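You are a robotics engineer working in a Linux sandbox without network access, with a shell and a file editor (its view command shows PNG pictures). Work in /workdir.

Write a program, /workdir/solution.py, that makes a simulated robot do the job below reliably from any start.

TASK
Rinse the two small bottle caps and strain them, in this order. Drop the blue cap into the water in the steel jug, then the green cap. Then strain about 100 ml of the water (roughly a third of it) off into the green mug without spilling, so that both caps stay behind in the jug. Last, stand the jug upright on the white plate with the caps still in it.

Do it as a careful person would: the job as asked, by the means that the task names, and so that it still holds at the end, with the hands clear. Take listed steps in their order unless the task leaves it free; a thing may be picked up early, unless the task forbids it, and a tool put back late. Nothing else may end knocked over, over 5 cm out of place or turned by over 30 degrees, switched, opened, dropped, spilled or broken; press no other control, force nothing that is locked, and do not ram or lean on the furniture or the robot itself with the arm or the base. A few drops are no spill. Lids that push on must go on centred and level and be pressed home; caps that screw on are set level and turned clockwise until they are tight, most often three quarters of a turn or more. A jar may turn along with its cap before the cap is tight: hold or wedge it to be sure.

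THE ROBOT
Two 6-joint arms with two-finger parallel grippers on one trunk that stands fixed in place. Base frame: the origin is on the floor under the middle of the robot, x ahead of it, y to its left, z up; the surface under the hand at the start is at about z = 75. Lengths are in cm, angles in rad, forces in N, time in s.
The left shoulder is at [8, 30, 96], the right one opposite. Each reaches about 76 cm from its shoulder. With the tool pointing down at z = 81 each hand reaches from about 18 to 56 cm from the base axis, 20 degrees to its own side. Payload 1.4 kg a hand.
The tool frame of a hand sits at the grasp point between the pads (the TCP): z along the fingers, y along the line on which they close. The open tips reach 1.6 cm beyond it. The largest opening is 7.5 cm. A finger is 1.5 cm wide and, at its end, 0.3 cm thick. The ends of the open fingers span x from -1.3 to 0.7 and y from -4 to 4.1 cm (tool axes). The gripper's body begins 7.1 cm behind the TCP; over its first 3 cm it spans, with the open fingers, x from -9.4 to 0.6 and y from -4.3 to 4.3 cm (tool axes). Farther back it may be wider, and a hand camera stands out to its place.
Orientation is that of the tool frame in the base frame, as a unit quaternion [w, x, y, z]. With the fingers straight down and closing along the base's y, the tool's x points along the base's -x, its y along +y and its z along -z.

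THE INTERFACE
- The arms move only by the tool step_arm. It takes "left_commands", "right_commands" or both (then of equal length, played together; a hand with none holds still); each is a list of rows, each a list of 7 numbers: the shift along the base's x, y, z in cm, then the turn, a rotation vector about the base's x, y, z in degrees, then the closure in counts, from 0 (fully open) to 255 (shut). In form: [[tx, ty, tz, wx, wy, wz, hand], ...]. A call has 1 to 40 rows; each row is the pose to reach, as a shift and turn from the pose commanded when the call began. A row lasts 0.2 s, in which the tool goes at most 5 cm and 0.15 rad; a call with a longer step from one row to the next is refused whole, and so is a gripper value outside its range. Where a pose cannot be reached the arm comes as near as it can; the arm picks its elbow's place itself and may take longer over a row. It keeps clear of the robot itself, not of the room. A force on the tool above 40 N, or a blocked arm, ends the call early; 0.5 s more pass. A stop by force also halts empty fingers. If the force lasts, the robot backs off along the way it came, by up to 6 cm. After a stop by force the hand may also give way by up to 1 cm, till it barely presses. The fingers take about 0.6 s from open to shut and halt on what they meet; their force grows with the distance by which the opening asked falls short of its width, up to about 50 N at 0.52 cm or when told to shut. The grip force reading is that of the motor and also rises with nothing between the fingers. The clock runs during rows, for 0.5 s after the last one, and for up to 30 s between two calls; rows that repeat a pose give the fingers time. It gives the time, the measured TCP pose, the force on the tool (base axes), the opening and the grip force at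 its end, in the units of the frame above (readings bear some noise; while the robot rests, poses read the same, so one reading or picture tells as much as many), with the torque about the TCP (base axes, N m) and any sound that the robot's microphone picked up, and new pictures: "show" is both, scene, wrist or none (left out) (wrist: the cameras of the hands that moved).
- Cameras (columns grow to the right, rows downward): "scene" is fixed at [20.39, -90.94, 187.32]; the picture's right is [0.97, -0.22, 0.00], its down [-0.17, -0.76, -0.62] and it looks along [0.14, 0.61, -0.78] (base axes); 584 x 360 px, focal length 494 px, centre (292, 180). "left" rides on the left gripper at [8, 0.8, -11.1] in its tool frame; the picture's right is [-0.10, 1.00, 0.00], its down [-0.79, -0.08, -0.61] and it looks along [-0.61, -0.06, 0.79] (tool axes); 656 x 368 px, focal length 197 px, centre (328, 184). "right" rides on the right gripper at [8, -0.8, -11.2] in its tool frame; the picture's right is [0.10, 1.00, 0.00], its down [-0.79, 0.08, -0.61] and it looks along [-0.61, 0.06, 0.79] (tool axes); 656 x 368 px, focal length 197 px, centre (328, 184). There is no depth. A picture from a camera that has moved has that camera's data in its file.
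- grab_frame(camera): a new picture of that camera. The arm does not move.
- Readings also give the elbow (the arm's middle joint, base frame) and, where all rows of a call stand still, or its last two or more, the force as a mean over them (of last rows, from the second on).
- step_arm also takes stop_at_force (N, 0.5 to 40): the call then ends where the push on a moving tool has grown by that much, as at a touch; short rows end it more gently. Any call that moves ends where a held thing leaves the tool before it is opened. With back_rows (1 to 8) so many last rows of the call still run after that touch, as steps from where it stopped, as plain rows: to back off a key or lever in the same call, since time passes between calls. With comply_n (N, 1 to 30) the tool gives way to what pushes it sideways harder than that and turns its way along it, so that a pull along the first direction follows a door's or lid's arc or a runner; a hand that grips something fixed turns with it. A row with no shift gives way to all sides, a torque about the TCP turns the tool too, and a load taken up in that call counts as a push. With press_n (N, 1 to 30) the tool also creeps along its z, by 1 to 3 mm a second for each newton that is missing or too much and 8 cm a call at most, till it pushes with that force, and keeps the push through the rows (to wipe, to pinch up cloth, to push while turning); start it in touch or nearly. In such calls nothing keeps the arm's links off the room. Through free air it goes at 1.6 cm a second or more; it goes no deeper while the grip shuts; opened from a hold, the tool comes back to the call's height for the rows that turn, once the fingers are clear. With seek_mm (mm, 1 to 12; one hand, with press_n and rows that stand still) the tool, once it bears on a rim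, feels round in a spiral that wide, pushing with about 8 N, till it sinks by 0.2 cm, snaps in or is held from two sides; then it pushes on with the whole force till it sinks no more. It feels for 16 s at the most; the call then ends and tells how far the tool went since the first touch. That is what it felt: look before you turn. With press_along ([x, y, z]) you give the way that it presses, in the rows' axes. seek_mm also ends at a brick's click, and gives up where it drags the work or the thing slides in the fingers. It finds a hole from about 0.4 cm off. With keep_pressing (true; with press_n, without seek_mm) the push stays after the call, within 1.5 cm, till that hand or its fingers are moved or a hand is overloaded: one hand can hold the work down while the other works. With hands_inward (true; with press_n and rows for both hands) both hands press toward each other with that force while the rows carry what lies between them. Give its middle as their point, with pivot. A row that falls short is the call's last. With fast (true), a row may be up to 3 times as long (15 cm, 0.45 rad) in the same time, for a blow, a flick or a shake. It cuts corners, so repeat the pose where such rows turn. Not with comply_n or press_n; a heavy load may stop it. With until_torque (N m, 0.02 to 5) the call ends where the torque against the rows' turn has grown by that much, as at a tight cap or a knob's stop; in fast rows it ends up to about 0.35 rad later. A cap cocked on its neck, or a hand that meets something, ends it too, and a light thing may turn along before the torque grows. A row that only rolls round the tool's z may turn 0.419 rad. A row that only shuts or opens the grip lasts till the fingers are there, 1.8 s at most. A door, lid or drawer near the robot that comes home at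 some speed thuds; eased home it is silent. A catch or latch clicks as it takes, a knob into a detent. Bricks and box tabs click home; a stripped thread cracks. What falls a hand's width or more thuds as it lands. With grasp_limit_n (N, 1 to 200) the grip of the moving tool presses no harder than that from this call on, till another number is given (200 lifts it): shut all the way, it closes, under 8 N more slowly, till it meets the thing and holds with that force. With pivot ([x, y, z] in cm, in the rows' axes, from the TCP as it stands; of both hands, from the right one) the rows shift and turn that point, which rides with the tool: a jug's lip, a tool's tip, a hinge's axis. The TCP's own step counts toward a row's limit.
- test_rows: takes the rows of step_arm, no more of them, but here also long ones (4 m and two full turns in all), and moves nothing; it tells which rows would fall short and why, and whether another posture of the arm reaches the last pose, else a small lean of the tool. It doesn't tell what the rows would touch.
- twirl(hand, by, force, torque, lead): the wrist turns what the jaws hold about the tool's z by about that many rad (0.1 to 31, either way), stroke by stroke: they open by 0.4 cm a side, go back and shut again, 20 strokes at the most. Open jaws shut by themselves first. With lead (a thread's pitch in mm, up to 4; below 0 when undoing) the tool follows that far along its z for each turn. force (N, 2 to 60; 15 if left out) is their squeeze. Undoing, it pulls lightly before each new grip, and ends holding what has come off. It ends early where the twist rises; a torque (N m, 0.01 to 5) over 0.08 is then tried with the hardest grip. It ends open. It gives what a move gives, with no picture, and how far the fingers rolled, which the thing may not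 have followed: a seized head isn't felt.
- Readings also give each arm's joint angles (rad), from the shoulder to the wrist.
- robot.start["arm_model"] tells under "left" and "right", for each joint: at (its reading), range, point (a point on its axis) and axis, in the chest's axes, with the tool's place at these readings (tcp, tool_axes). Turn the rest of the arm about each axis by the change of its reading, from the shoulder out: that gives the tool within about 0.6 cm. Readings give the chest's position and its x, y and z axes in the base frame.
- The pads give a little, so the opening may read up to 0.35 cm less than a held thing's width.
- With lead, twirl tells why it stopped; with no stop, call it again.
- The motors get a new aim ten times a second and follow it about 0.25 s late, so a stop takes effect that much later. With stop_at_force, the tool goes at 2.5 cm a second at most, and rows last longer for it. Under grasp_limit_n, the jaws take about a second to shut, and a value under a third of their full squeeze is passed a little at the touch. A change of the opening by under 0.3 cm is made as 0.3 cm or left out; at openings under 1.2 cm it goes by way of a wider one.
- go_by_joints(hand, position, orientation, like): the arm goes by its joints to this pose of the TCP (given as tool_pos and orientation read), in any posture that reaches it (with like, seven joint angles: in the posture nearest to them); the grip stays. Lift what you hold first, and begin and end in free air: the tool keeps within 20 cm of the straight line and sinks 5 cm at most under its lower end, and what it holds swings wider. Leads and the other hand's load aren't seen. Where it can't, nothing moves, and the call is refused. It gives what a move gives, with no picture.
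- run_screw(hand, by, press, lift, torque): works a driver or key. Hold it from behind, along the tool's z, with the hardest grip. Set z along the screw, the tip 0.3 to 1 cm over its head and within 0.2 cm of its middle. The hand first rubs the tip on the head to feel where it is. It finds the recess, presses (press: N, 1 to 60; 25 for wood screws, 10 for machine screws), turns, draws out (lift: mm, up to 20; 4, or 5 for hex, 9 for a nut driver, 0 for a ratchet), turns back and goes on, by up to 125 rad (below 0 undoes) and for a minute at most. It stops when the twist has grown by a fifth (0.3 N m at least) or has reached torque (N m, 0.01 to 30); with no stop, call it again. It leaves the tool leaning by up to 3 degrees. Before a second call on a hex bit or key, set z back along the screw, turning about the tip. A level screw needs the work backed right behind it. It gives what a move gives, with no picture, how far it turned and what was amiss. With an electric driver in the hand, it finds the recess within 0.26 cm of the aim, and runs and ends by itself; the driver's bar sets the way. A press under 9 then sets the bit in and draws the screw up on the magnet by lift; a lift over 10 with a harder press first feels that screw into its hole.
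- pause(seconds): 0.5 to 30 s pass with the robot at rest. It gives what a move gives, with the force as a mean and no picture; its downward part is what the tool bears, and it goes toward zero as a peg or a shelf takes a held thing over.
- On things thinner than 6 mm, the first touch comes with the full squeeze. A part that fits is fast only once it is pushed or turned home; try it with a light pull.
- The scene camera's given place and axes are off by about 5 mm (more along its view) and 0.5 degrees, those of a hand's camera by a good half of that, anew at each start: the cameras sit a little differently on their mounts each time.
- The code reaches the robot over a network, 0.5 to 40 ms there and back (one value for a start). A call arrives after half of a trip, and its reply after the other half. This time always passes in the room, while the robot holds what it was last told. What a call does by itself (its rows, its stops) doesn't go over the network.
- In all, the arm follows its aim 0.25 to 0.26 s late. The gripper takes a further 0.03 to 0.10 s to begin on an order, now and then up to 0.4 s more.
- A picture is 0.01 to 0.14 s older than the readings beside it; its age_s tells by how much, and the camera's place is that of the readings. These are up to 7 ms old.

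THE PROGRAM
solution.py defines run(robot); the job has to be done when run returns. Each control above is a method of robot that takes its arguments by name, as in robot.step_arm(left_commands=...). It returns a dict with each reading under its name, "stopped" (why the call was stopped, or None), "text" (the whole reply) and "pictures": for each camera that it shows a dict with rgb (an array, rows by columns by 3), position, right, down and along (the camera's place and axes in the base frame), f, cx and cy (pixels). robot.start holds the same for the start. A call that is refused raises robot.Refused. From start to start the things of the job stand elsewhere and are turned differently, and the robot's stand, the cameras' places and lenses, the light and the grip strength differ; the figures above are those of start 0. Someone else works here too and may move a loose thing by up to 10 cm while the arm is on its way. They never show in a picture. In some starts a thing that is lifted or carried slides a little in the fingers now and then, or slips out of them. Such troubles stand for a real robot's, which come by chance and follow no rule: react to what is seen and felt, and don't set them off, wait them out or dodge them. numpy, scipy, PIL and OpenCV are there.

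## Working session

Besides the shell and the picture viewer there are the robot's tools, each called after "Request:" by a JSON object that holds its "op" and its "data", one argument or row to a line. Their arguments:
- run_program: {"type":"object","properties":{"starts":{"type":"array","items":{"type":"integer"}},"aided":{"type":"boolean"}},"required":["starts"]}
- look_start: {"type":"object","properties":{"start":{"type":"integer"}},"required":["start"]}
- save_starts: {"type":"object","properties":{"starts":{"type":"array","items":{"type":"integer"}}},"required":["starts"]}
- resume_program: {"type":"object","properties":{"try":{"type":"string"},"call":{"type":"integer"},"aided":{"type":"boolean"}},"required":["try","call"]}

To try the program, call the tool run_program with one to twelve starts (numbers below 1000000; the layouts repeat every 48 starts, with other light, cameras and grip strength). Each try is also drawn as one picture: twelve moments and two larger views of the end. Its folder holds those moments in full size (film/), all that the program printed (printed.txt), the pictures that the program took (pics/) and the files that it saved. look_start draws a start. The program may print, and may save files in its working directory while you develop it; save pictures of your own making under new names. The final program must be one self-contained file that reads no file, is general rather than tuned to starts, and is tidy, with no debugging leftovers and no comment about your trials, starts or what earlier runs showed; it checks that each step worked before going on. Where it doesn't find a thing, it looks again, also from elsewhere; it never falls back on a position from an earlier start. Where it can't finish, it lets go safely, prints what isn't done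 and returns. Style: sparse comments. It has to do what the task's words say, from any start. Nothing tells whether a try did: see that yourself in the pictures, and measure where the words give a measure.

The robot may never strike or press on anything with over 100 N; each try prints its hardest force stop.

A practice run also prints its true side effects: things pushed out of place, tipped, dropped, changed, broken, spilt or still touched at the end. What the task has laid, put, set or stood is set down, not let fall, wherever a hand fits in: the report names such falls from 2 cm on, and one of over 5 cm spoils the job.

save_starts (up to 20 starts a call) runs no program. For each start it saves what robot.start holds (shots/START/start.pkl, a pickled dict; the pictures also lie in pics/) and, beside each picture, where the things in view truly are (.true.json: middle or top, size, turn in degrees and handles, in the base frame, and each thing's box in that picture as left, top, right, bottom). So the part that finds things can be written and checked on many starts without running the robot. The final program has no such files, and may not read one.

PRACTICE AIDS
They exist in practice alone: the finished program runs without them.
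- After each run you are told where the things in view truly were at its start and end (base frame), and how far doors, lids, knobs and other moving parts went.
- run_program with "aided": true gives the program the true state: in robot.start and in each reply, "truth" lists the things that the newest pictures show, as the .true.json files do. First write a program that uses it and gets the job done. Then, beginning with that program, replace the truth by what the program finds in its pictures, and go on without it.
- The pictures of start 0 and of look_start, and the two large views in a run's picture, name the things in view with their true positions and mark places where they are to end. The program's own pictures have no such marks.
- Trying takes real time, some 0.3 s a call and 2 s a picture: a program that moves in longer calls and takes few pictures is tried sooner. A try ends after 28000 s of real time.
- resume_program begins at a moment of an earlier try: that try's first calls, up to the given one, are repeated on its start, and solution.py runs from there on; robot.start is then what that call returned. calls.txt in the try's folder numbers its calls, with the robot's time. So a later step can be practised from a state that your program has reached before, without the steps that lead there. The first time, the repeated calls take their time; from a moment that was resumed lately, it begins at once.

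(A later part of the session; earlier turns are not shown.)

View /workdir/dev/v.png

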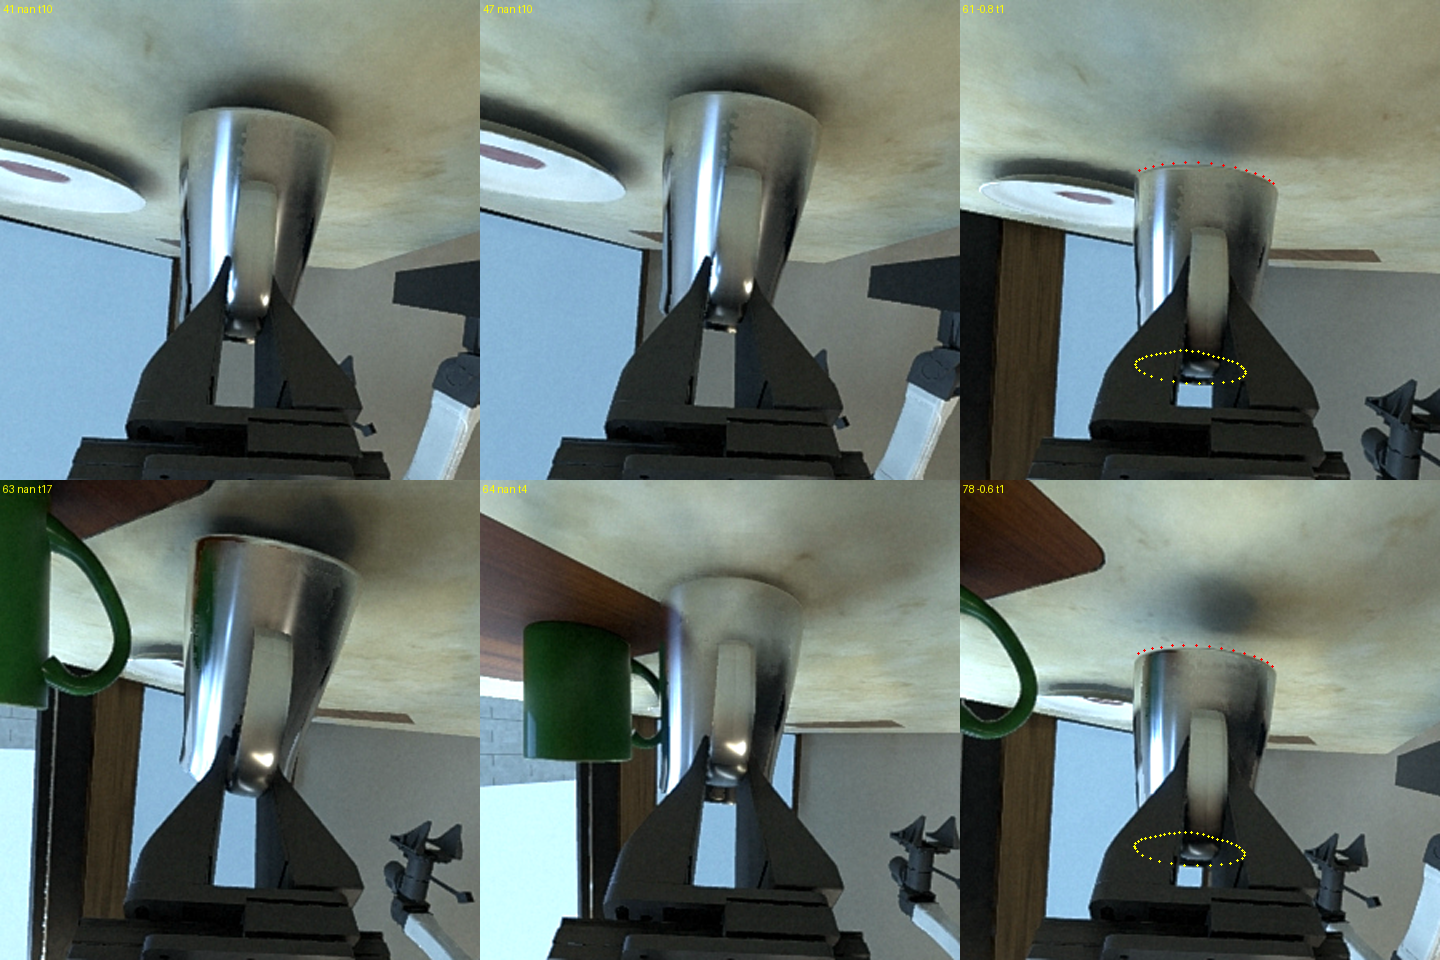

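```bash
cd /workdir && wc -l dev/p[0-9]_*.py && cat dev/p7_jug.py
```

```text
  181 dev/p0_geom.py
  271 dev/p1_cal.py
  138 dev/p2_plan.py
  211 dev/p3_see.py
  254 dev/p4_arm.py
  161 dev/p5_cell.py
  136 dev/p6_caps.py
  430 dev/p7_jug.py
   39 dev/p8_run.py
 1821 total


# ---------------------------------------------------------------- the jug

# The tool's pose and the way back from it in the jug's frame, the opening to come in with and the range that it reads
# when shut, and a cost.
Grip = namedtuple("Grip", "on_handle pose back opening widths cost")
# Only a pinch on the handle's edges can pour. A pinch on the rim turns the jug when its handle cannot be reached.
HANDLE_GRIPS = [Grip(True, tool_pose([x, 0, z], np.pi, rad(lean)), np.array([4, 0, 3]), 5.5, (0.9, 1.8), cost)
                for lean, x, z, cost in ((65, 5.6, 5.9, 0.5), (55, 5.65, 5.8, 0), (45, 5.75, 5.9, 0.5))]
RIM_GRIPS = [Grip(False, tips_at(heading(at) * (JUG_MOUTH - 0.1) + heading(at + along) * (1.5 * lean - 0.5) + UP * 8.4,
                                 at + along, lean), UP * 4.5, 2.4, (0.1, 1.6), 3 + 8 * abs(lean - 0.25))
             for at in rad([-110, -85, -60, 60, 85, 110]) for along in rad([-90, 90]) for lean in rad([5, 20, 35])]

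Pour = namedtuple("Pour", "azimuth skew rise")


def pour_pose(mug, pour, tilt):
    """The jug tilted toward the azimuth, its spout turned aside by skew; the lip nears the mug as it tilts."""
    toward = heading(pour.azimuth)
    J = frame(rot(np.cross(UP, toward) * tilt) @ rot(UP * (pour.azimuth + np.pi + pour.skew)), np.zeros(3))
    lip = apply(J, (JUG_LIP + heading(np.pi - pour.skew) * JUG_MOUTH + UP * JUG_HEIGHT) / 2)
    short = np.interp(tilt, rad([0, 15, 38]), [8 + 2 * pour.rise, 6.5 + 2 * pour.rise, 1.6])
    height = np.interp(tilt, rad([0, 38, 62]), [14.5, 14.6 + pour.rise, 12.7 + pour.rise / 2])
    return shifted(J, mug - toward * short + UP * height - lip)


class Jug:
    LIFT, REGRIPS = 3.5, 4
    # Millilitres. Only too little can be put right, so the first pour assumes a well filled jug.
    WANTED, LEAST, FULLEST = 100.0, 86.0, 338.0

    def __init__(self, cell):
        self.cell = cell
        self.arm = self.grip = self.as_taken = self.camera = None
        self.droop = self.zero = self.skew = 0.0
        self.firm, self.regrips = True, 0
        self.water, self.poured, self.measured = self.FULLEST, 0.0, True

    # ------------------------------------------------------------ choosing grips

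    def skin_room(self, J, obstacles):
        return obstacles.room(np.column_stack([apply(J, JUG_SKIN), np.full(len(JUG_SKIN), 0.5)]))

    @property
    def weight(self):
        return JUG_KG + 0.3 - self.poured / 1000

    def burden(self, arm, J, tool):
        """A cost for holding the jug where its weight makes the arm lag too far."""
        q = arm.ik(J @ tool)
        command = arm.aim(q, np.sign(arm.kin.torques(q)), self.weight, apply(inverse(tool), UP * 4))
        return 15 * arm.excess_lag(q, command[:3, 3]) ** 2

    def grip_cost(self, arm, grip, J, obstacles):
        T, lifted = J @ grip.pose, shifted(J, UP * self.LIFT)
        back = J @ shifted(grip.pose, grip.back)
        cost = arm.effort([T, back, lifted @ grip.pose, shifted(back, UP * 5)], obstacles, grip.opening)
        return cost + self.burden(arm, lifted, grip.pose) if np.isfinite(cost) else cost

    def pour_options(self, arm, tool):
        mug = self.cell.place("mug")
        obstacles = self.cell.obstacles(arm, ("jug",), alone=True)
        least = np.inf
        # Skew lengthens the reach, but it drips and changes how much stays behind, so later pours keep to it.
        for skew in sorted(rad(np.arange(-40, 41, 4)), key=lambda skew: abs(abs(skew) - self.skew)):
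            for rise, turn in grid([0, 1.5], rad(np.arange(-100, 101, 10))):
                pour = Pour(arm.outward(mug) + turn, skew, rise)
                cost = 85 * (abs(skew) - self.skew) ** 2 + rise
                if cost < least:
                    poses = [pour_pose(mug, pour, tilt) for tilt in rad([67, 0, 38, 15, 27, 52])]
                    cost += arm.effort([J @ tool for J in poses], obstacles, 1.5)
                    cost += cost < least and self.burden(arm, poses[1], tool)
                    if cost < least and min(self.skin_room(J, obstacles) for J in poses) > 0.7:
                        least = cost
                        yield cost, pour

    def plate_options(self, arm, tool):
        plate = self.cell.place("plate")
        obstacles = self.cell.obstacles(arm, ("jug", "plate"), alone=True)
        grip = HANDLE_GRIPS[0]._replace(pose=tool)
        for short in (0.0, 1.5):
            for turn in rad(np.arange(-75, 76, 15)):
                out = arm.outward(plate)
                J = standing(plate - heading(out) * short, out + np.pi + turn, PLATE_FLOOR)
                if self.skin_room(J, obstacles) > 1:
                    yield self.grip_cost(arm, grip, J, obstacles) + abs(turn) + 4 * short, J

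    def resting_places(self):
        """Free spots on the table with every heading of the jug."""
        obstacles = self.cell.obstacles(self.cell.arms["left"], ("jug",), alone=True)
        poses = (standing((x, y), yaw) for x, y, yaw in
                 grid(np.arange(32, 61, 4), np.arange(-24, 29, 4), rad(np.arange(0, 360, 20))))
        return [J for J in poses if self.cell.supports(J[:3, 3], JUG_FOOT) and self.skin_room(J, obstacles) > 3]

    def plan(self, options):
        """The first grip on the way to one for which there are options, and where it has to leave the jug, if at all."""
        cell, J = self.cell, self.cell.things["jug"]
        obstacles = {arm: cell.obstacles(arm, ("jug",), alone=True) for arm in cell.arms.values()}

        def use(arm, tool):
            return min((cost for cost, _ in options(arm, tool)), default=np.inf)

        goals = [(grip.cost + use(arm, grip.pose), arm, grip) for arm in obstacles for grip in HANDLE_GRIPS]
        goals = sorted((goal for goal in goals if np.isfinite(goal[0])), key=lambda goal: goal[0])[:3]
        if self.arm:
            starts = [(0.0, self.arm, self.grip)]
            plans = [(use(self.arm, self.in_hand), self.arm, self.grip, None)] * self.grip.on_handle
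        else:
            starts = [(grip.cost + self.grip_cost(arm, grip, J, obstacles[arm]), arm, grip)
                      for arm in obstacles for grip in HANDLE_GRIPS + RIM_GRIPS]
            starts = sorted((start for start in starts if np.isfinite(start[0])), key=lambda start: start[0])[:8]
            plans = [(cost + self.grip_cost(arm, grip, J, obstacles[arm]), arm, grip, None)
                     for cost, arm, grip in goals]
        least = min((plan[0] for plan in plans), default=np.inf)
        regrip = 4.0
        if goals and starts and least > starts[0][0] + goals[0][0] + regrip:
            for P in sorted(self.resting_places(), key=lambda P: gap(P, J) @ np.array([1, 6])):
                way = regrip + gap(P, J) @ np.array([1, 6]) / 15
                if starts[0][0] + goals[0][0] + way > least:
                    break
                onward = min(cost + self.grip_cost(arm, grip, P, obstacles[arm]) for cost, arm, grip in goals)
                for cost, arm, grip in starts:
                    if cost + way + onward < least:
                        cost += way + onward + self.grip_cost(arm, grip, P, obstacles[arm])
                        plans.append((cost, arm, grip, P))
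                        least = min(least, cost)
        return cheapest(plans, "no way to hold the jug for this")[1:]

    # ------------------------------------------------------------ handling

    @property
    def in_hand(self):
        """The tool's pose in the jug's frame."""
        return inverse(drooped(self.droop)) @ self.as_taken

    def held(self):
        return self.arm is not None and self.grip.widths[0] < self.arm.width < self.grip.widths[1]

    def sighted(self, view):
        """The droop that the holding hand's picture shows, or NaN."""
        view = copy.copy(view)
        view.pose = self.camera
        return jug_droop(view, self.zero + self.droop) - self.zero

    def update(self):
        """Notes where the held jug is, by the holding hand's picture of how it hangs. Gives that picture."""
        if not self.held():
            raise Trouble("the jug is not in the fingers")
        view = self.arm.look()
        if self.grip.on_handle:
            slide = self.sighted(view) - self.droop
            if rad(1.2) < abs(slide) < rad(7):
                self.droop += slide
            self.firm = abs(slide) < rad(7) and self.droop < rad(10)
        self.cell.things["jug"] = self.arm.pose @ inverse(self.in_hand)
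        return view

    def check(self):
        """Like update, but insists on a firm grip."""
        view = self.update()
        if not self.firm and self.regrips < self.REGRIPS:
            self.regrips += 1
            raise Trouble("the jug has slid in the fingers")
        return view

    def take(self, arm, grip):
        cell = self.cell
        J = cell.things["jug"]
        T, back = J @ grip.pose, J @ shifted(grip.pose, grip.back)
        arm.other.park()
        arm.jaws(grip.opening)
        arm.travel(shifted(back, UP * 5))
        arm.line(back, 1.5)
        arm.settle(back, 0.3)
        if cell.moved("jug", [cell.scene()] + [arm.look()] * (not grip.on_handle)):
            arm.line(shifted(back, UP * 5))
            raise Trouble("the jug is not where it was")
        arm.line(T, 0.8)
        arm.settle(T, 0.2)
        self.arm, self.grip, self.droop, self.zero, self.firm = arm, grip, 0.0, 0.0, True
        self.as_taken = inverse(J) @ arm.pose
        self.camera = self.as_taken @ arm.mount
        try:
            if gap(arm.pose, T)[0] > 0.8:
                raise Trouble("something is in the way of the hand")
            arm.jaws(0)
            if not self.held():
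                raise Trouble("missed the jug")
            arm.load_at = apply(inverse(grip.pose), UP * 4)
            heights = np.r_[np.linspace(0.1, 0.8, 8), np.linspace(1.1, self.LIFT, 5)]
            arm.through([shifted(T, UP * z) for z in heights], self.weight * np.minimum(heights / 0.8, 1))
        except Trouble:
            self.release()
            raise
        arm.settle(shifted(T, UP * self.LIFT), 0.3)
        if grip.on_handle:
            first = self.sighted(arm.look())
            self.zero = np.nan_to_num(first)
            if not first < rad(2.3 + self.regrips) and self.regrips < self.REGRIPS:
                self.regrips += 1
                self.land(shifted(T, UP * 5 * self.zero), J)
                raise Trouble("the jug slid as it was lifted")

    def carry(self, goal):
        """Takes the jug, upright and low, to a pose above the table."""
        arm = self.arm
        obstacles = self.cell.obstacles(arm, ("jug",))
        weights = np.array([50, 1, 1, 12])

        def coordinates(J):
            out = arm.outward(J[:3, 3])
            return np.array([out, arm.distance(J[:3, 3]), J[2, 3] - TABLE, bearing(J[:3, 0]) - out])

        def pose(x):
            return standing(arm.kin.base + heading(x[0]) * x[1], x[0] + x[3], x[2])

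        def slack(x):
            room = self.skin_room(pose(x), obstacles) - 0.7
            return room if room < -1 else min(room, arm.slack(arm.ik(pose(x) @ self.in_hand), obstacles, 1.2, 1.0))

        self.update()
        if gap(self.cell.things["jug"], goal) @ np.array([1, 15]) < 0.8:
            return
        start, end = coordinates(self.cell.things["jug"]), coordinates(goal)
        facing = bearing(self.in_hand[:3, 1]) - np.pi / 2
        start[3], end[3] = wrap(start[3] + facing) - facing, wrap(end[3] + facing) - facing

        def detour(dice):
            via = start + (end - start) * dice.uniform() + dice.normal(size=4) * [0.2, 8, 0, 0.4]
            return np.r_[via[:2], dice.choice([self.LIFT, self.LIFT, 8, 12]), via[3]]

        corners = route(start, end, weights, slack, detour)
        if not corners:
            raise Trouble("no free path for the jug")
        way = [pose(x) for a, b in zip(corners, corners[1:])
               for x in np.linspace(a, b, int(np.linalg.norm((b - a) * weights) / 1.3) + 2)[1:]]
        stops = [i for i in range(14, len(way) - 3, 14) if not self.burden(arm, way[i - 1], self.in_hand)]
        for stretch in np.split(np.array(way), stops):
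            arm.through(stretch @ self.in_hand)
            self.update()
        arm.settle(goal @ self.in_hand, 0.3)
        self.update()

    def set_down(self, J):
        """Stands the jug at J, toe first if it droops so far that the hand would touch the table."""
        hand = hand_balls(self.arm.width)
        for lean in rad(np.arange(0, 25, 2)):
            T = J @ turned(self.in_hand, [0, -lean, 0], np.array([-JUG_FOOT, 0, 0]))
            if headroom(np.column_stack([apply(T, hand[:, :3]), hand[:, 3]])) > 0.4:
                break
        self.land(T, J)

    def land(self, T, J):
        """Eases the tool down to T, lets the jug's weight rest at J and leaves it."""
        arm = self.arm
        down = between(arm.pose, T, 0.3, 0.02)
        self.cell.things["jug"] = J
        try:
            arm.through(down + [T] * 10, arm.load * np.r_[np.ones(len(down)), np.linspace(1, 0, 10)])
        finally:
            self.release()

    def release(self):
        arm, grip = self.arm, self.grip
        arm.relax()
        self.arm = None
        arm.jaws(grip.opening)
        back = self.cell.things["jug"] @ shifted(grip.pose, grip.back)
        arm.through(between(arm.pose, back, 1.0, 0.1) + between(back, shifted(back, UP * 5), 2.0, 0.1))
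        arm.jaws(7.5)

    def put_down(self):
        """Stands the jug at the nearest free place."""
        self.update()
        J, obstacles = self.cell.things["jug"], self.cell.obstacles(self.arm, ("jug",), alone=True)
        self.arm.other.park()
        for P in sorted(self.resting_places(), key=lambda P: gap(P, J) @ np.array([1, 10])):
            if self.grip_cost(self.arm, self.grip, P, obstacles) < 5:
                self.carry(shifted(P, UP * self.LIFT))
                return self.set_down(P)
        raise Trouble("no free place for the jug")

    def hold_for(self, options):
        """Gets the jug into a grip for which there are options, by way of the table if need be."""
        cell = self.cell
        if self.arm and not self.firm:
            self.put_down()
        for _ in range(4):
            cell.glance(["jug"], self.arm)
            if not self.arm:
                cell.study("jug", slant=(0, 15))
            arm, grip, rest = self.plan(options)
            arm.other.park()
            if not self.arm:
                self.take(arm, grip)
            if rest is None:
                return
            self.carry(shifted(rest, UP * self.LIFT))
            cell.glance(["jug"], arm)
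            if self.skin_room(rest, cell.obstacles(arm, ("jug",))) > 1:
                self.set_down(rest)
        raise Trouble("no grip on the jug will do")

    # ------------------------------------------------------------ water

    def gauge(self, arm):
        """The millilitres in the mug as this hand sees them from several sides, or None."""
        cell, curves, water = self.cell, [], None
        cell.visits = []
        for _ in range(4):
            view = cell.peek(arm, cell.place("mug") + UP * 8, 20.0, (22, 38))
            if view is None:
                break
            if not cell.moved("mug", [view]):
                views = cell.unobstructed("mug", [view])
                curves.append(blue_steps(views[0], find_near(views, "mug", cell.things["mug"])[0]))
                water = mug_water(curves)
                if water is not None and len(curves) > 1:
                    break
        return water

    def measure(self):
        """Looks into the mug, with the jug put down if the free hand cannot."""
        cell = self.cell
        water = self.arm and self.gauge(self.arm.other)
        if water is None:
            if self.arm:
                self.put_down()
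            cell.study("mug")
            water = self.gauge(cell.nearest(cell.place("mug")))
        if water is None or water == 0 and self.water < 200:
            raise Trouble("cannot see the water in the mug")
        self.poured, self.measured, self.water = water, True, min(self.water, self.FULLEST - water)

    def tip(self, pour, keep):
        """Tilts the jug over the mug till it can hold only that much, and rights it again."""
        cell, arm, mug = self.cell, self.arm, self.cell.place("mug")
        tilts = rad(np.arange(72, 37, -1))
        holds = [water_kept(pour_pose(mug, pour, tilt)) for tilt in tilts]
        dry, nearly, last = np.interp([self.water + 55, keep + 28, keep], holds, tilts)

        def tilt():
            return np.arccos(min((arm.pose @ inverse(self.in_hand))[2, 2], 1))

        def sweep(goal, step):
            angles = np.linspace(tilt(), goal, int(abs(goal - tilt()) / rad(step)) + 2)[1:]
            poses = [pour_pose(mug, pour, angle) @ self.in_hand for angle in angles]
            arm.through(poses)
            return poses[-1]

        deepest, kept = arm.pose, self.water
        try:
            sweep(dry - rad(6), 2.2)
            self.check()
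            arm.settle(sweep(dry, 1.5))
            if cell.moved("mug", [self.check(), cell.scene()]):
                raise Trouble("the mug is not where it was")
            self.measured, self.skew = False, abs(pour.skew)
            sweep(nearly, 0.7)
            self.check()
            if tilt() < last:
                arm.settle(sweep(last, 0.7), 0.12)
                cell.last = cell.robot.pause(seconds=2.5)
                self.check()
                deepest, kept = arm.pose, water_kept(cell.things["jug"])
        finally:
            if self.held():
                sweep(max(tilt() - rad(12), 0), 1.5)
                sweep(min(tilt(), rad(20)), 2.2)
                self.update()
                arm.settle(sweep(0, 2.2), 0.3)
        self.update()
        self.water = min(self.water, max(kept, water_kept(deepest @ inverse(self.in_hand))))

    def strain(self):
        cell = self.cell
        for _ in range(6):
            if not self.measured:
                self.measure()
            if self.poured > self.LEAST:
                return print(f"about {self.poured:.0f} ml are in the mug")
            if not self.arm:
                cell.study("mug")
            self.hold_for(self.pour_options)
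            _, pour = cheapest(self.pour_options(self.arm, self.in_hand), "the mug is out of reach")
            self.carry(pour_pose(cell.place("mug"), pour, 0))
            if not cell.moved("mug", [self.check(), cell.scene()]):
                # A mug that seems empty after a pour may hold a little.
                unseen = 40 * (self.water < self.FULLEST and not self.poured)
                share = 0.84 if self.poured else 0.95
                self.tip(pour, self.water - share * (self.WANTED - self.poured - unseen))
        raise Trouble("too little water came out")

    def serve(self):
        cell = self.cell
        for _ in range(4):
            if not self.arm and self.near_plate() and self.on_plate():
                return
            self.hold_for(self.plate_options)
            _, J = cheapest(self.plate_options(self.arm, self.in_hand), "the plate is out of reach")
            self.carry(shifted(J, UP * self.LIFT))
            if not cell.moved("plate", [cell.scene()]):
                self.set_down(J)
        raise Trouble("the jug does not stand on the plate")

    def near_plate(self):
        return np.linalg.norm((self.cell.place("jug") - self.cell.place("plate"))[:2]) < 3.5

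    def on_plate(self):
        cell = self.cell
        cell.clear()
        views = [cell.scene()]
        if not cell.spot("jug", views):
            views.append(cell.study("jug", slant=(0, 12)))
        cell.moved("plate", views)
        return self.near_plate()

    def recover(self):
        if self.held():
            self.put_down()
        self.let_go()

    def let_go(self):
        if self.held():
            J = self.cell.things["jug"]
            self.set_down(standing(J[:3, 3], bearing(J[:3, 0])))
        elif self.arm:
            self.release()
        self.cell.clear()
```

```bash
cd /workdir && cat dev/p4_arm.py dev/p8_run.py dev/xdev.py dev/x10.py
```

```text
# ---------------------------------------------------------------- arms

class Trouble(Exception):
    """A step that did not work."""


class Arm:
    """Moves in calibrated poses; joint angles are always those that the motors read."""
    WEIGHTS = np.array([45, 45, 35, 22, 17, 10])
    # How far the joints yield (rad per N m) to the arm's own weight and to a load.
    SAG = np.array([0, 0, 0, 0.006, 0.006, 0])
    GIVE = np.array([0.014, 0.014, 0.014, 0.1, 0.1, 0.1])

    def __init__(self, cell, name):
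        self.cell, self.name, self.kin, self.cal = cell, name, cell.kinematics[name], cell.calibration
        self.side = 1 if name == "left" else -1
        self.friction = rad([0.2, 0.55, 0.28, 0.2, 0.3, 0.3])
        self.ways = np.zeros(6)
        self.closure = 0
        self.load, self.load_at = 0.0, np.zeros(3)
        self.command = self.kin.fk(self.q)
        # A call that ends with the tool some 8 cm from the command counts as blocked, though only a load holds it back.
        self.safe_lag = 6.7
        self.rest = tool_pose(self.polar(28, rad(-50), 100), self.side * rad(50), 0)
        w, x, y, z = self.reading("orientation")
        tool = frame(Rotation.from_quat([x, y, z, w]).as_matrix(), self.reading("tool_pos"))
        self.given_mount = inverse(tool) @ View(cell.last["pictures"][name]).pose

    def reading(self, what):
        return self.cell.last[f"{self.name}_{what}"]

    @property
    def other(self):
        return self.cell.arms["right" if self.name == "left" else "left"]

    @property
    def q(self):
        return np.array(self.reading("joint angles"))[Kinematics.JOINTS]

    @property
    def width(self):
        return self.reading("gripper_width")

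    @property
    def mount(self):
        return self.cal.mount(self.name, self.given_mount)

    @property
    def pose(self):
        return self.fk(self.q, self.ways)

    def torques(self, q):
        return self.kin.torques(q, self.load, self.load_at)

    def bias(self, q, ways=0):
        return self.cal.bias(self.name, self.torques(q), ways)

    def fk(self, q, ways=0):
        return self.cal.foot(self.name) @ self.kin.fk(q + self.bias(q, ways))

    def ik(self, T, ways=0):
        q = self.kin.ik(inverse(self.cal.foot(self.name)) @ T)
        return None if q is None else q - self.bias(q, ways)

    def balls(self, q, width=None):
        balls = arm_balls(self.kin, q + self.bias(q), self.width if width is None else width)
        return np.column_stack([apply(self.cal.foot(self.name), balls[:, :3]), balls[:, 3]])

    def polar(self, radius, inward, z):
        return self.kin.base + heading(-self.side * inward) * radius + UP * z

    def distance(self, point):
        return np.linalg.norm((point - self.kin.base)[:2])

    def outward(self, point):
        return bearing(point - self.kin.base)

    def step(self, rows, **options):
        robot = self.cell.robot
        try:
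            self.cell.last = robot.step_arm(**{self.name + "_commands": rows}, **options)
        except robot.Refused as refusal:
            raise Trouble(f"a move was refused: {refusal}")
        return self.cell.last["stopped"]

    def aim(self, q, ways, load, load_at=None):
        """The pose to command so that friction and weight leave the joints at q."""
        own = self.kin.torques(q)
        extra = self.kin.torques(q, load, self.load_at if load_at is None else load_at) - own
        return self.kin.fk(q + self.friction * ways + self.SAG * own - self.GIVE * extra)

    def excess_lag(self, q, command):
        """By how much the true tool is too far from a command."""
        origin = self.fk(self.kin.at)[:3, 3] - self.kin.home[:3, 3]
        return max(np.linalg.norm(command + origin - self.fk(q)[:3, 3]) - self.safe_lag, 0)

    def send(self, aims):
        """Commands the steps from the first of these poses to the others, one a row."""
        aims = aims + aims[-1:]
        ends = np.linspace(0, len(aims) - 1, (len(aims) - 2) // 40 + 2).round().astype(int)
        for first, last in zip(ends, ends[1:]):
            R, p = aims[first][:3, :3], aims[first][:3, 3]
            rows = [np.r_[T[:3, 3] - p, np.degrees(rotvec(T[:3, :3] @ R.T))] for T in aims[first + 1:last + 1]]
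            stopped = self.step([row.tolist() + [self.closure] for row in rows])
            if stopped:
                self.command = self.aim(self.q, 0, 0.75 * self.load)
                self.safe_lag -= 0.6 * bool(self.load)
                raise Trouble(f"the {self.name} arm was stopped: {stopped}")
            self.command = nudged(self.command, np.r_[rows[-1][:3], rad(rows[-1][3:])], self.command[:3, 3])

    def follow(self, path, loads=None):
        """Goes through a list of joint angles, bearing these loads (kg) at them."""
        q, ways, load = self.q, self.ways, self.load
        aims = [self.aim(q, ways, load)]
        for goal, load in zip(path, [load] * len(path) if loads is None else loads):
            q, ways = goal, np.clip(ways + (goal - q) / 0.002, -1, 1)
            aims += between(aims[-1], self.aim(q, ways, load), 4.8, 0.145)
        if load and self.excess_lag(q, (self.command + aims[-1] - aims[0])[:3, 3]):
            # Friction is left to bear its share.
            ways = np.sign(self.torques(q))
            aims += aims[-1:] + between(aims[-1], self.aim(q, ways, load), 4.8, 0.145)
        reversal, self.ways, self.load = ways - self.ways, ways, load
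        self.send(aims)
        if not self.closure:
            self.friction = np.clip(self.friction + 0.06 * reversal * np.clip(q - self.q, -0.01, 0.01), 0, 0.02)

    def through(self, poses, loads=None):
        path, index = [self.q], []
        for i, T in enumerate(poses):
            q = self.ik(T, self.ways)
            if q is None or self.kin.margin(q) < -0.01:
                raise Trouble(f"the {self.name} arm cannot reach that far")
            rows = int(abs(q - path[-1]).max() / 0.15) + 1
            path += list(np.linspace(path[-1], q, rows + 1)[1:])
            index += [i] * rows
        self.follow(path[1:], None if loads is None else loads[index])

    def line(self, T, step=2.5, turn=0.1):
        self.through(between(self.pose, T, step, turn))

    def relax(self):
        """Takes back the command's lead, till the hand neither bears nor presses anything."""
        self.load = 0.0
        for _ in range(4):
            before = self.pose
            self.send([self.command] + between(self.command, self.aim(self.q, self.ways, 0.0), 0.5, 0.02))
            if gap(self.pose, before)[0] < 0.5:
                break

    def settle(self, T, tolerance=0.15):
        for _ in range(3):
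            distance, angle = gap(self.pose, T)
            if distance < tolerance and angle < tolerance / 15:
                break
            self.line(T, 0.8, 0.04)

    def slack(self, q, obstacles, keep, floor, width=None):
        """Above zero where the arm stays clear of things by keep, of the table by floor, and of its joint stops."""
        if q is None:
            return -9.0
        margin = 30 * (self.kin.margin(q) - 0.04)
        if margin < -1:
            return margin
        balls = self.balls(q, width)
        low = headroom(balls) - floor
        return min(obstacles.room(balls) - keep, margin, low if low < 0 else 3.0)

    def effort(self, poses, obstacles, width):
        """A cost for close work at these poses: it grows as the room shrinks, and is infinite where there is none."""
        least = 3.0
        for T in poses:
            least = min(least, self.slack(self.ik(T), obstacles, 0.8, 0.0, width))
            if least < 0:
                return np.inf
        return (3 - least) ** 2

    def travel(self, T, keep=4.0):
        """Goes to a pose by a free path."""
        obstacles = self.cell.obstacles(self)
        start, goal = self.q, self.ik(T)

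        def slack(q):
            return self.slack(q, obstacles, keep, keep)

        def detour(dice):
            return (start + (goal - start) * dice.uniform() + dice.normal(size=6) * [0.25, 0.3, 0.3, 0.4, 0.3, 0.3]
                    + [0, -0.2, -0.1, -0.1, 0, 0])

        corners = goal is not None and route(start, goal, self.WEIGHTS, slack, detour)
        if not corners:
            raise Trouble(f"no free path for the {self.name} arm")
        path = []
        for a, b in zip(corners, corners[1:]):
            rows = max(abs(b - a)[[0, 4, 5]].sum() + abs((b - a)[1:4].sum()), abs(b - a) @ self.WEIGHTS / 35) / 0.12
            path += list(np.linspace(a, b, int(rows) + 2)[1:])
        self.follow(path)
        self.command = self.aim(self.q, self.ways, self.load)

    def rise(self, height):
        """Goes straight up till the tool is that far above the table."""
        T = self.pose
        if T[2, 3] < TABLE + height:
            self.line(shifted(T, UP * min(TABLE + height - T[2, 3], 13)))

    def park(self):
        if gap(self.pose, self.rest)[0] > 4:
            self.travel(self.rest)

    def jaws(self, width, force=200):
        self.closure = int(round(255 * np.clip(1 - width / 7.5, 0, 1)))
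        self.step([[0] * 6 + [self.closure]] * 3, grasp_limit_n=force)

    def look(self, learn=False):
        """A hand picture; with learn, the table in it also refines the calibration."""
        view = View(self.cell.robot.grab_frame(camera=self.name)["pictures"][self.name])
        tool = self.pose
        view.pose = tool @ self.mount
        view.hide(self.other.balls(self.other.q))
        for hull in hand_hulls(self.width):
            view.free &= 1 - view.outline(apply(tool, hull), 5)
        if learn:
            bare = view.without(self.cell.things)
            found = self.cal.map.locate(bare, tool[:3, 3], self.cal.doubt(self.name))
            if found:
                self.cal.add(self.name, (self.q, self.torques(self.q), self.ways), self.given_mount, bare.pose, *found)
                self.cal.fit()
                view.pose = self.pose @ self.mount
        return view

    def vantage(self, target, distance, slant):
        """A tool pose from which the camera sees the target, with the slant of its view in a range; or None."""
        dice, obstacles = np.random.default_rng(len(self.cell.visits)), self.cell.obstacles(self)
        hand, here, options = inverse(self.mount), self.q, []
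        for _ in range(2500):
            tilt, farther = dice.uniform(*slant), dice.uniform(1, 1.6)
            back = heading(dice.uniform(-np.pi, np.pi)) * np.sin(tilt) + UP * np.cos(tilt)
            ray = unit([dice.uniform(-0.8, 0.8), dice.uniform(-0.52, -0.42), 1])
            R = rot(back * dice.uniform(-np.pi, np.pi)) @ rot(unit(np.cross(ray, -back)) * np.arccos(-ray @ back))
            eye = target + back * distance * farther
            T = frame(R, eye) @ hand
            q = self.ik(T)
            if q is not None and self.kin.margin(q) > 0.08:
                stale = sum(np.linalg.norm(eye - old) < 8 for old in self.cell.visits)
                cost = np.linalg.norm((q - here) * self.WEIGHTS) + 60 * abs(ray[0]) + 100 * farther + 60 * stale
                options.append((cost, q, eye, T))
        aimed_at = [name for name, T in self.cell.things.items() if np.linalg.norm((T[:3, 3] - target)[:2]) < 4]
        screens = self.cell.obstacles(self, aimed_at)
        for _, q, eye, T in sorted(options, key=lambda option: option[0]):
            sight = np.column_stack([np.linspace(eye, target, 12)[:-2], np.linspace(0, 1.5, 10)])
            if self.slack(q, obstacles, 3.5, 8) > 0 and screens.room(sight) > 0:
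                return T
        return None


# ---------------------------------------------------------------- the job

def persist(step, recover, tries):
    """Repeats a step till it works. Gives the last trouble if it never does."""
    for _ in range(tries):
        try:
            step()
            return None
        except Trouble as trouble:
            last = trouble
            print(f"trouble: {trouble}")
        try:
            recover()
        except Trouble as trouble:
            print(f"trouble: {trouble}")
    return last


def work(cell, first=0):
    blue, green, jug = Cap(cell, "blue"), Cap(cell, "green"), Jug(cell)
    steps = [("find the jug, the mug and the plate", cell.survey, cell.clear, cell.clear),
             ("drop the blue cap into the jug", blue.rinse, blue.recover, blue.let_go),
             ("drop the green cap into the jug", green.rinse, green.recover, green.let_go),
             ("strain 100 ml into the mug", jug.strain, jug.recover, jug.let_go),
             ("stand the jug on the plate", jug.serve, jug.recover, jug.let_go)]
    for i, (_, step, recover, let_go) in list(enumerate(steps))[first:]:
        trouble = persist(step, recover, 7)
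        if trouble:
            persist(let_go, recover, 2)
            print(f"gave up ({trouble}); not done: " + ", ".join(what for what, *_ in steps[i:]))
            return
    persist(cell.clear, lambda: None, 2)
    print("done")


def run(robot):
    work(Cell(robot))


import pickle, time
LOG, TRUTH, MOVES, CALLS, SEEN = [], {}, [], [0], {}
np.set_printoptions(precision=2, suppress=True, linewidth=190)
T0 = time.time()
NOW = [0.0]
_print = print


def print(*a):
    _print("%3d %5.0fs %4.0fr" % (CALLS[0], NOW[0], time.time() - T0), *a)


def _note(reply):
    NOW[0] = reply.get("time", NOW[0])
    for t in reply.get("truth", []):
        n = {3.2: 'blue', 2.7: 'green', 11.6: 'mug', 12.5: 'jug', 20.0: 'plate'}.get(t['size'][0], t["name"])
        if n in TRUTH and n in ("mug", "plate") and np.linalg.norm(np.subtract(t["centre"], TRUTH[n]["centre"])) > 0.3:
            print("   TRUTH", n, "went", TRUTH[n]["centre"], "->", t["centre"])
        TRUTH[n], SEEN[n] = t, CALLS[0]
    return reply


def tpose(n):
    t = TRUTH[n]
    c = np.array(t["centre"]) - heading(rad(t["yaw"])) * (1.85 if n in ("jug", "mug") else 0)
    return standing(c, rad(t["yaw"]))


def err(P, n):
    if n not in TRUTH:
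        return ""
    T = tpose(n)
    return np.r_[P[:2, 3] - T[:2, 3], np.degrees(wrap(bearing(P[:3, 0]) - bearing(T[:3, 0]))) * (n in ("jug", "mug"))]


def jt(J=None):
    if "jug" not in TRUTH:
        return "" if J is None else "J %s tilt %.1f" % (J[:3, 3], np.degrees(np.arccos(J[2, 2])))
    t = TRUTH["jug"]
    s = "true %s yaw %s tilt %s (call %d)" % (t["centre"], t["yaw"], t["tilt"], SEEN.get("jug", -1))
    if J is not None:
        s += " | believed %s yaw %.0f tilt %.1f" % (apply(J, [1.85, 0, 5.5]), np.degrees(bearing(J[:3, 0])), np.degrees(np.arccos(min(1, J[2, 2]))))
    return s


def keep(cell, tag, v):
    v.index = len(LOG)
    LOG.append(dict(tag=tag, jpg=cv2.imencode(".jpg", v.rgb.astype(np.uint8), [cv2.IMWRITE_JPEG_QUALITY, 98, cv2.IMWRITE_JPEG_SAMPLING_FACTOR, cv2.IMWRITE_JPEG_SAMPLING_FACTOR_444])[1], pose=v.pose, f=v.f, centre=v.centre, free=np.packbits(v.free), time=cell.last["time"], truth=dict(TRUTH),
                    things=dict(cell.things), tools={h: a.pose for h, a in cell.arms.items()}, widths={h: a.width for h, a in cell.arms.items()}, calls=CALLS[0], notes=[]))


class Spy:
    def __init__(self, robot):
        self._r = robot

    def __getattr__(self, k):
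        a = getattr(self._r, k)
        if k in ("step_arm", "grab_frame", "pause"):
            def call(**kw):
                CALLS[0] += 1
                r = _note(a(**kw))
                if k != "grab_frame" and (r.get("sound") or r.get("stopped")):
                    print("   [", r.get("sound"), r.get("stopped"), "]")
                return r
            return call
        return a


def wrapped(cls, name):
    def deco(f):
        inner = getattr(cls, name)
        setattr(cls, name, lambda self, *a, **kw: f(inner, self, *a, **kw))
    return deco


@wrapped(Arm, "look")
def _(inner, self, learn=False):
    n, before = len(self.cal.shots), self.pose
    v = inner(self, learn)
    if len(self.cal.shots) == n and learn:
        print("   look", len(LOG), self.name, "not located")
    elif self.cal.count(self.name) > 8 and gap(before, self.pose)[0] > 0.15:
        print("   look", len(LOG), self.name, "shift", self.pose[:3, 3] - before[:3, 3])
    keep(self.cell, self.name, v)
    return v


@wrapped(Cell, "scene")
def _(inner, self):
    v = inner(self)
    keep(self, "scene", v)
    return v


@wrapped(Arm, "step")
def _(inner, self, rows, **kw):
    r = inner(self, rows, **kw)
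    x = np.array(rows[-1])
    cmd = nudged(self.command, np.r_[x[:3], rad(x[3:6])], self.command[:3, 3])
    MOVES.append(dict(arm=self.name, cmd=self.kin.ik(cmd), q=self.q, ways=self.ways, load=self.load, own=self.kin.torques(self.q), all=self.torques(self.q), call=CALLS[0], force=self.reading("force"), width=self.width))
    return r


@wrapped(Arm, "through")
def _(inner, self, poses, loads=None):
    inner(self, poses, loads)
    d, a = gap(self.pose, poses[-1])
    if self.load and self.excess_lag(self.q, self.command[:3, 3]) > 0.3:
        print("   lag %.1f" % (self.safe_lag + self.excess_lag(self.q, self.command[:3, 3])))
    if d > 0.6 or a > rad(1.5):
        print("   off", self.name, self.pose[:3, 3] - poses[-1][:3, 3], "%.1f deg" % np.degrees(a), "load %.2f" % self.load)


@wrapped(Arm, "relax")
def _(inner, self):
    before, lead = self.pose, self.command[:3, 3] - self.aim(self.q, self.ways, 0.0)[:3, 3]
    inner(self)
    print("   relax", self.name, "lead", lead, "went", self.pose[:3, 3] - before[:3, 3], self.reading("force"), jt())


@wrapped(Arm, "jaws")
def _(inner, self, width, force=200):
    inner(self, width, force)
    if width == 0:
        print("   shut", self.name, self.width, self.reading("grip_force"))


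_find, _near, _droop, _steps, _water, _inside = find, find_near, jug_droop, blue_steps, mug_water, shows_inside


def note(views, *what):
    for v in views:
        if hasattr(v, "index"):
            LOG[v.index]["notes"].append(what)
    return [getattr(v, "index", -1) for v in views]


def find(views, name, *a, **kw):
    T, s = _find(views, name, *a, **kw)
    i = note(views, name, T, s)
    if len(a) < 3 and not QUIET:
        print("   find", i, name, "%.2f" % s, T[:2, 3], err(T, name))
    return T, s


QUIET = []


def find_near(views, name, T):
    r = _near(views, name, T)
    if not QUIET:
        print("   near", [getattr(v, "index", -1) for v in views], name, "%.2f hidden %.2f" % r[1:], r[0][:2, 3] - T[:2, 3], err(r[0], name))
    return r


@wrapped(Cell, "note")
def _(inner, self, name, T, views):
    inner(self, name, T, views)
    if name == "mug":
        print("   ear", err(self.things[name], name), "votes %.2f" % self.votes.max())


@wrapped(Cell, "moved")
def _(inner, self, name, views):
    QUIET.append(1)
    before = self.things[name]
    r = inner(self, name, views)
    QUIET.pop()
    _, s, h = _near(self.unobstructed(name, views), name, before)
    if r or s + 1.2 * self.SURE[name] * h < self.SURE[name] or len(views) > 1:
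        print("   moved?", [v.index for v in views], name, r, "near %.2f hidden %.2f" % (s, h), self.place(name)[:2] - before[:2, 3], err(self.things[name], name))
    return r


def jug_droop(view, expected):
    a = _droop(view, expected)
    note([view], "droop", view.pose, expected, a)
    DROOP[0] = a
    if not expected or np.isnan(a):
        print("   foot", getattr(view, "index", -1), "%.1f" % np.degrees(a))
    return a


DROOP = [None]


@wrapped(Jug, "update")
def _(inner, self):
    DROOP[0] = None
    v = inner(self)
    t = TRUTH.get("jug", {})
    J = self.cell.things["jug"]
    print("   hang", v.index, "seen", None if DROOP[0] is None else round(np.degrees(DROOP[0] - self.zero), 1), "droop %.1f tilt %.1f" % (np.degrees(self.droop), np.degrees(np.arccos(min(1, J[2, 2])))),
          "true", t.get("tilt"), t and np.subtract(apply(J, [1.85, 0, 5.5]), t["centre"]))
    return v


def blue_steps(view, T):
    c = _steps(view, T)
    s = np.nan_to_num(c)
    print("   steps", note([view], "steps", T, c), "peak %.3f at %.0f ml, from %.1f" % (s.max(), 39.6 * (MUG_LEVELS[np.argmax(s)] - MUG_FLOOR), MUG_LEVELS[np.argmax(np.isfinite(c))]))
    return c


def shows_inside(view, J, name):
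    a = _inside(view, J, name)
    print("   inside", note([view], "inside", J, name, a), name, "%.1f" % a, TRUTH.get(name, {}).get("centre", ""))
    return a


def gname(grip):
    T = grip.pose
    return "%s lean %.0f at %.0f" % ("handle" if grip.on_handle else "rim", np.degrees(np.arccos(-T[2, 2])), np.degrees(bearing(T[:3, 3])))


@wrapped(Jug, "plan")
def _(inner, self, options):
    t = time.time()
    arm, grip, rest = inner(self, options)
    print("plan", options.__name__, arm.name, gname(grip), None if rest is None else (rest[:2, 3], round(np.degrees(bearing(rest[:3, 0])))), "%.1fs" % (time.time() - t))
    return arm, grip, rest


@wrapped(Jug, "tip")
def _(inner, self, pour, keep):
    print("tip az %.0f skew %.0f rise %.1f water %.0f keep %.0f" % (np.degrees(wrap(pour.azimuth - self.arm.outward(self.cell.place("mug")))), np.degrees(pour.skew), pour.rise, self.water, keep))
    inner(self, pour, keep)


@wrapped(Jug, "measure")
def _(inner, self):
    inner(self)
    print("MUG %.0f kept %.0f sum %.0f" % (self.poured, self.water, self.poured + self.water))


def dump(cell, name, **more):
    c = cell.calibration
    state = dict(things=cell.things, calls=CALLS[0], truth=TRUTH, **more,
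                 arms={h: {k: v for k, v in a.__dict__.items() if k not in ("cell", "cal", "kin")} for h, a in cell.arms.items()})
    state["cal"] = dict(x=c.x, shots=c.shots, given=c.scene_given, scene={k: v for k, v in c.scene.__dict__.items() if k != "cache"})
    state["start"] = {k: v for k, v in cell.robot.start.items() if k in ("arm_model", "chest position", "left_orientation", "right_orientation", "left_tool_pos", "right_tool_pos")}
    state["start"]["pictures"] = {h: dict(p, rgb=np.zeros((2, 2, 3))) for h, p in cell.robot.start["pictures"].items()}
    pickle.dump(state, open(name + ".pkl", "wb"))
    print("== dumped", name, "at call", CALLS[0])


def restore(robot, path):
    state = pickle.load(open(path, "rb"))
    now = robot.start
    robot = Spy(robot)
    robot.start = {**now, **state["start"]}
    cell = Cell(robot)
    cell.last = now
    c, s = cell.calibration, state["cal"]
    v = View.__new__(View)
    v.__dict__.update(s["scene"], cache={})
    c.begin(v)
    c.x, c.shots, c.scene_given = s["x"], s["shots"], s["given"]
    cell.things = state["things"]
    cell.brink = state.get("brink", cell.brink)
    TRUTH.update(state["truth"])
    CALLS[0] = state["calls"]
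    for h, a in cell.arms.items():
        a.__dict__.update(state["arms"][h])
        a.load = a.load or 0.0
    return cell


def save():
    pickle.dump((LOG, MOVES), open("log.pkl", "wb"))


def traced(cls, name):
    inner = getattr(cls, name)
    def f(self, *a, **kw):
        print(">>", cls.__name__, getattr(self, "name", ""), name, *[getattr(x, "name", x) for x in a if isinstance(x, (str, Arm))])
        r = inner(self, *a, **kw)
        if cls is Jug and name in ("set_down",):
            print("   after", name, jt(self.cell.things["jug"]), self.arm and self.arm.width)
        return r
    setattr(cls, name, f)


for _c, _ns in ((Cap, "pick drop in_jug"), (Jug, "take carry set_down put_down measure tip strain serve"), (Cell, "study")):
    for _n in _ns.split():
        traced(_c, _n)


def empty_mug(cell, arms=None):
    """Practice only: the spill report then tells what was in the mug."""
    mug = cell.place("mug")
    best = []
    for arm in arms or cell.arms.values():
        obstacles = cell.obstacles(arm, ("mug",))
        out = arm.outward(mug)
        ear = bearing(cell.things["mug"][:3, 0])
        for side, lean, high in grid([-1, 1], rad([25, 40, 55]), [12, 18]):
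            at = mug + heading(out + side * np.pi / 2) * 3.7 + UP * 7.3 - heading(out) * (1.5 * lean - 0.3)
            T = tips_at(at + heading(out) * 1.5, out, lean)
            up = tool_pose(at + UP * high, out, rad(90))
            way = [T, shifted(T, UP * 5), up] + [turned(up, heading(out) * a * side, up[:3, 3]) for a in rad([40, 80, 112])]
            if all(arm.ik(P) is not None and arm.kin.margin(arm.ik(P)) > 0.02 for P in way):
                room = min(obstacles.room(arm.balls(arm.ik(P), 3)) for P in way)
                best.append((-min(room, 3) + lean + high / 20 + 2 * (abs(wrap(out + side * np.pi / 2 - ear)) < 0.6), arm, way))
    _, arm, way = min(best, key=lambda b: b[0])
    print("emptying the mug with", arm.name, _)
    arm.jaws(3.0)
    arm.travel(way[1], 2.0)
    arm.line(way[0], 1.0)
    arm.jaws(0)
    for P in way[1:]:
        arm.line(P, 2, 0.12)
    cell.robot.pause(seconds=3)
    print("mug", TRUTH.get("mug"))


def run(robot):
    _note(robot.start)
    cell = Cell(Spy(robot))
    survey, strain = cell.survey, Jug.strain
    def first():
        survey()
        dump(cell, "s1", brink=cell.brink)
    cell.survey = first
    def second(self):
        if "s2" not in SEEN:
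            SEEN["s2"] = 1
            dump(cell, "s2", brink=cell.brink)
        strain(self)
    Jug.strain = second
    try:
        work(cell)
        dump(cell, "s9", brink=cell.brink)
    finally:
        save()
```

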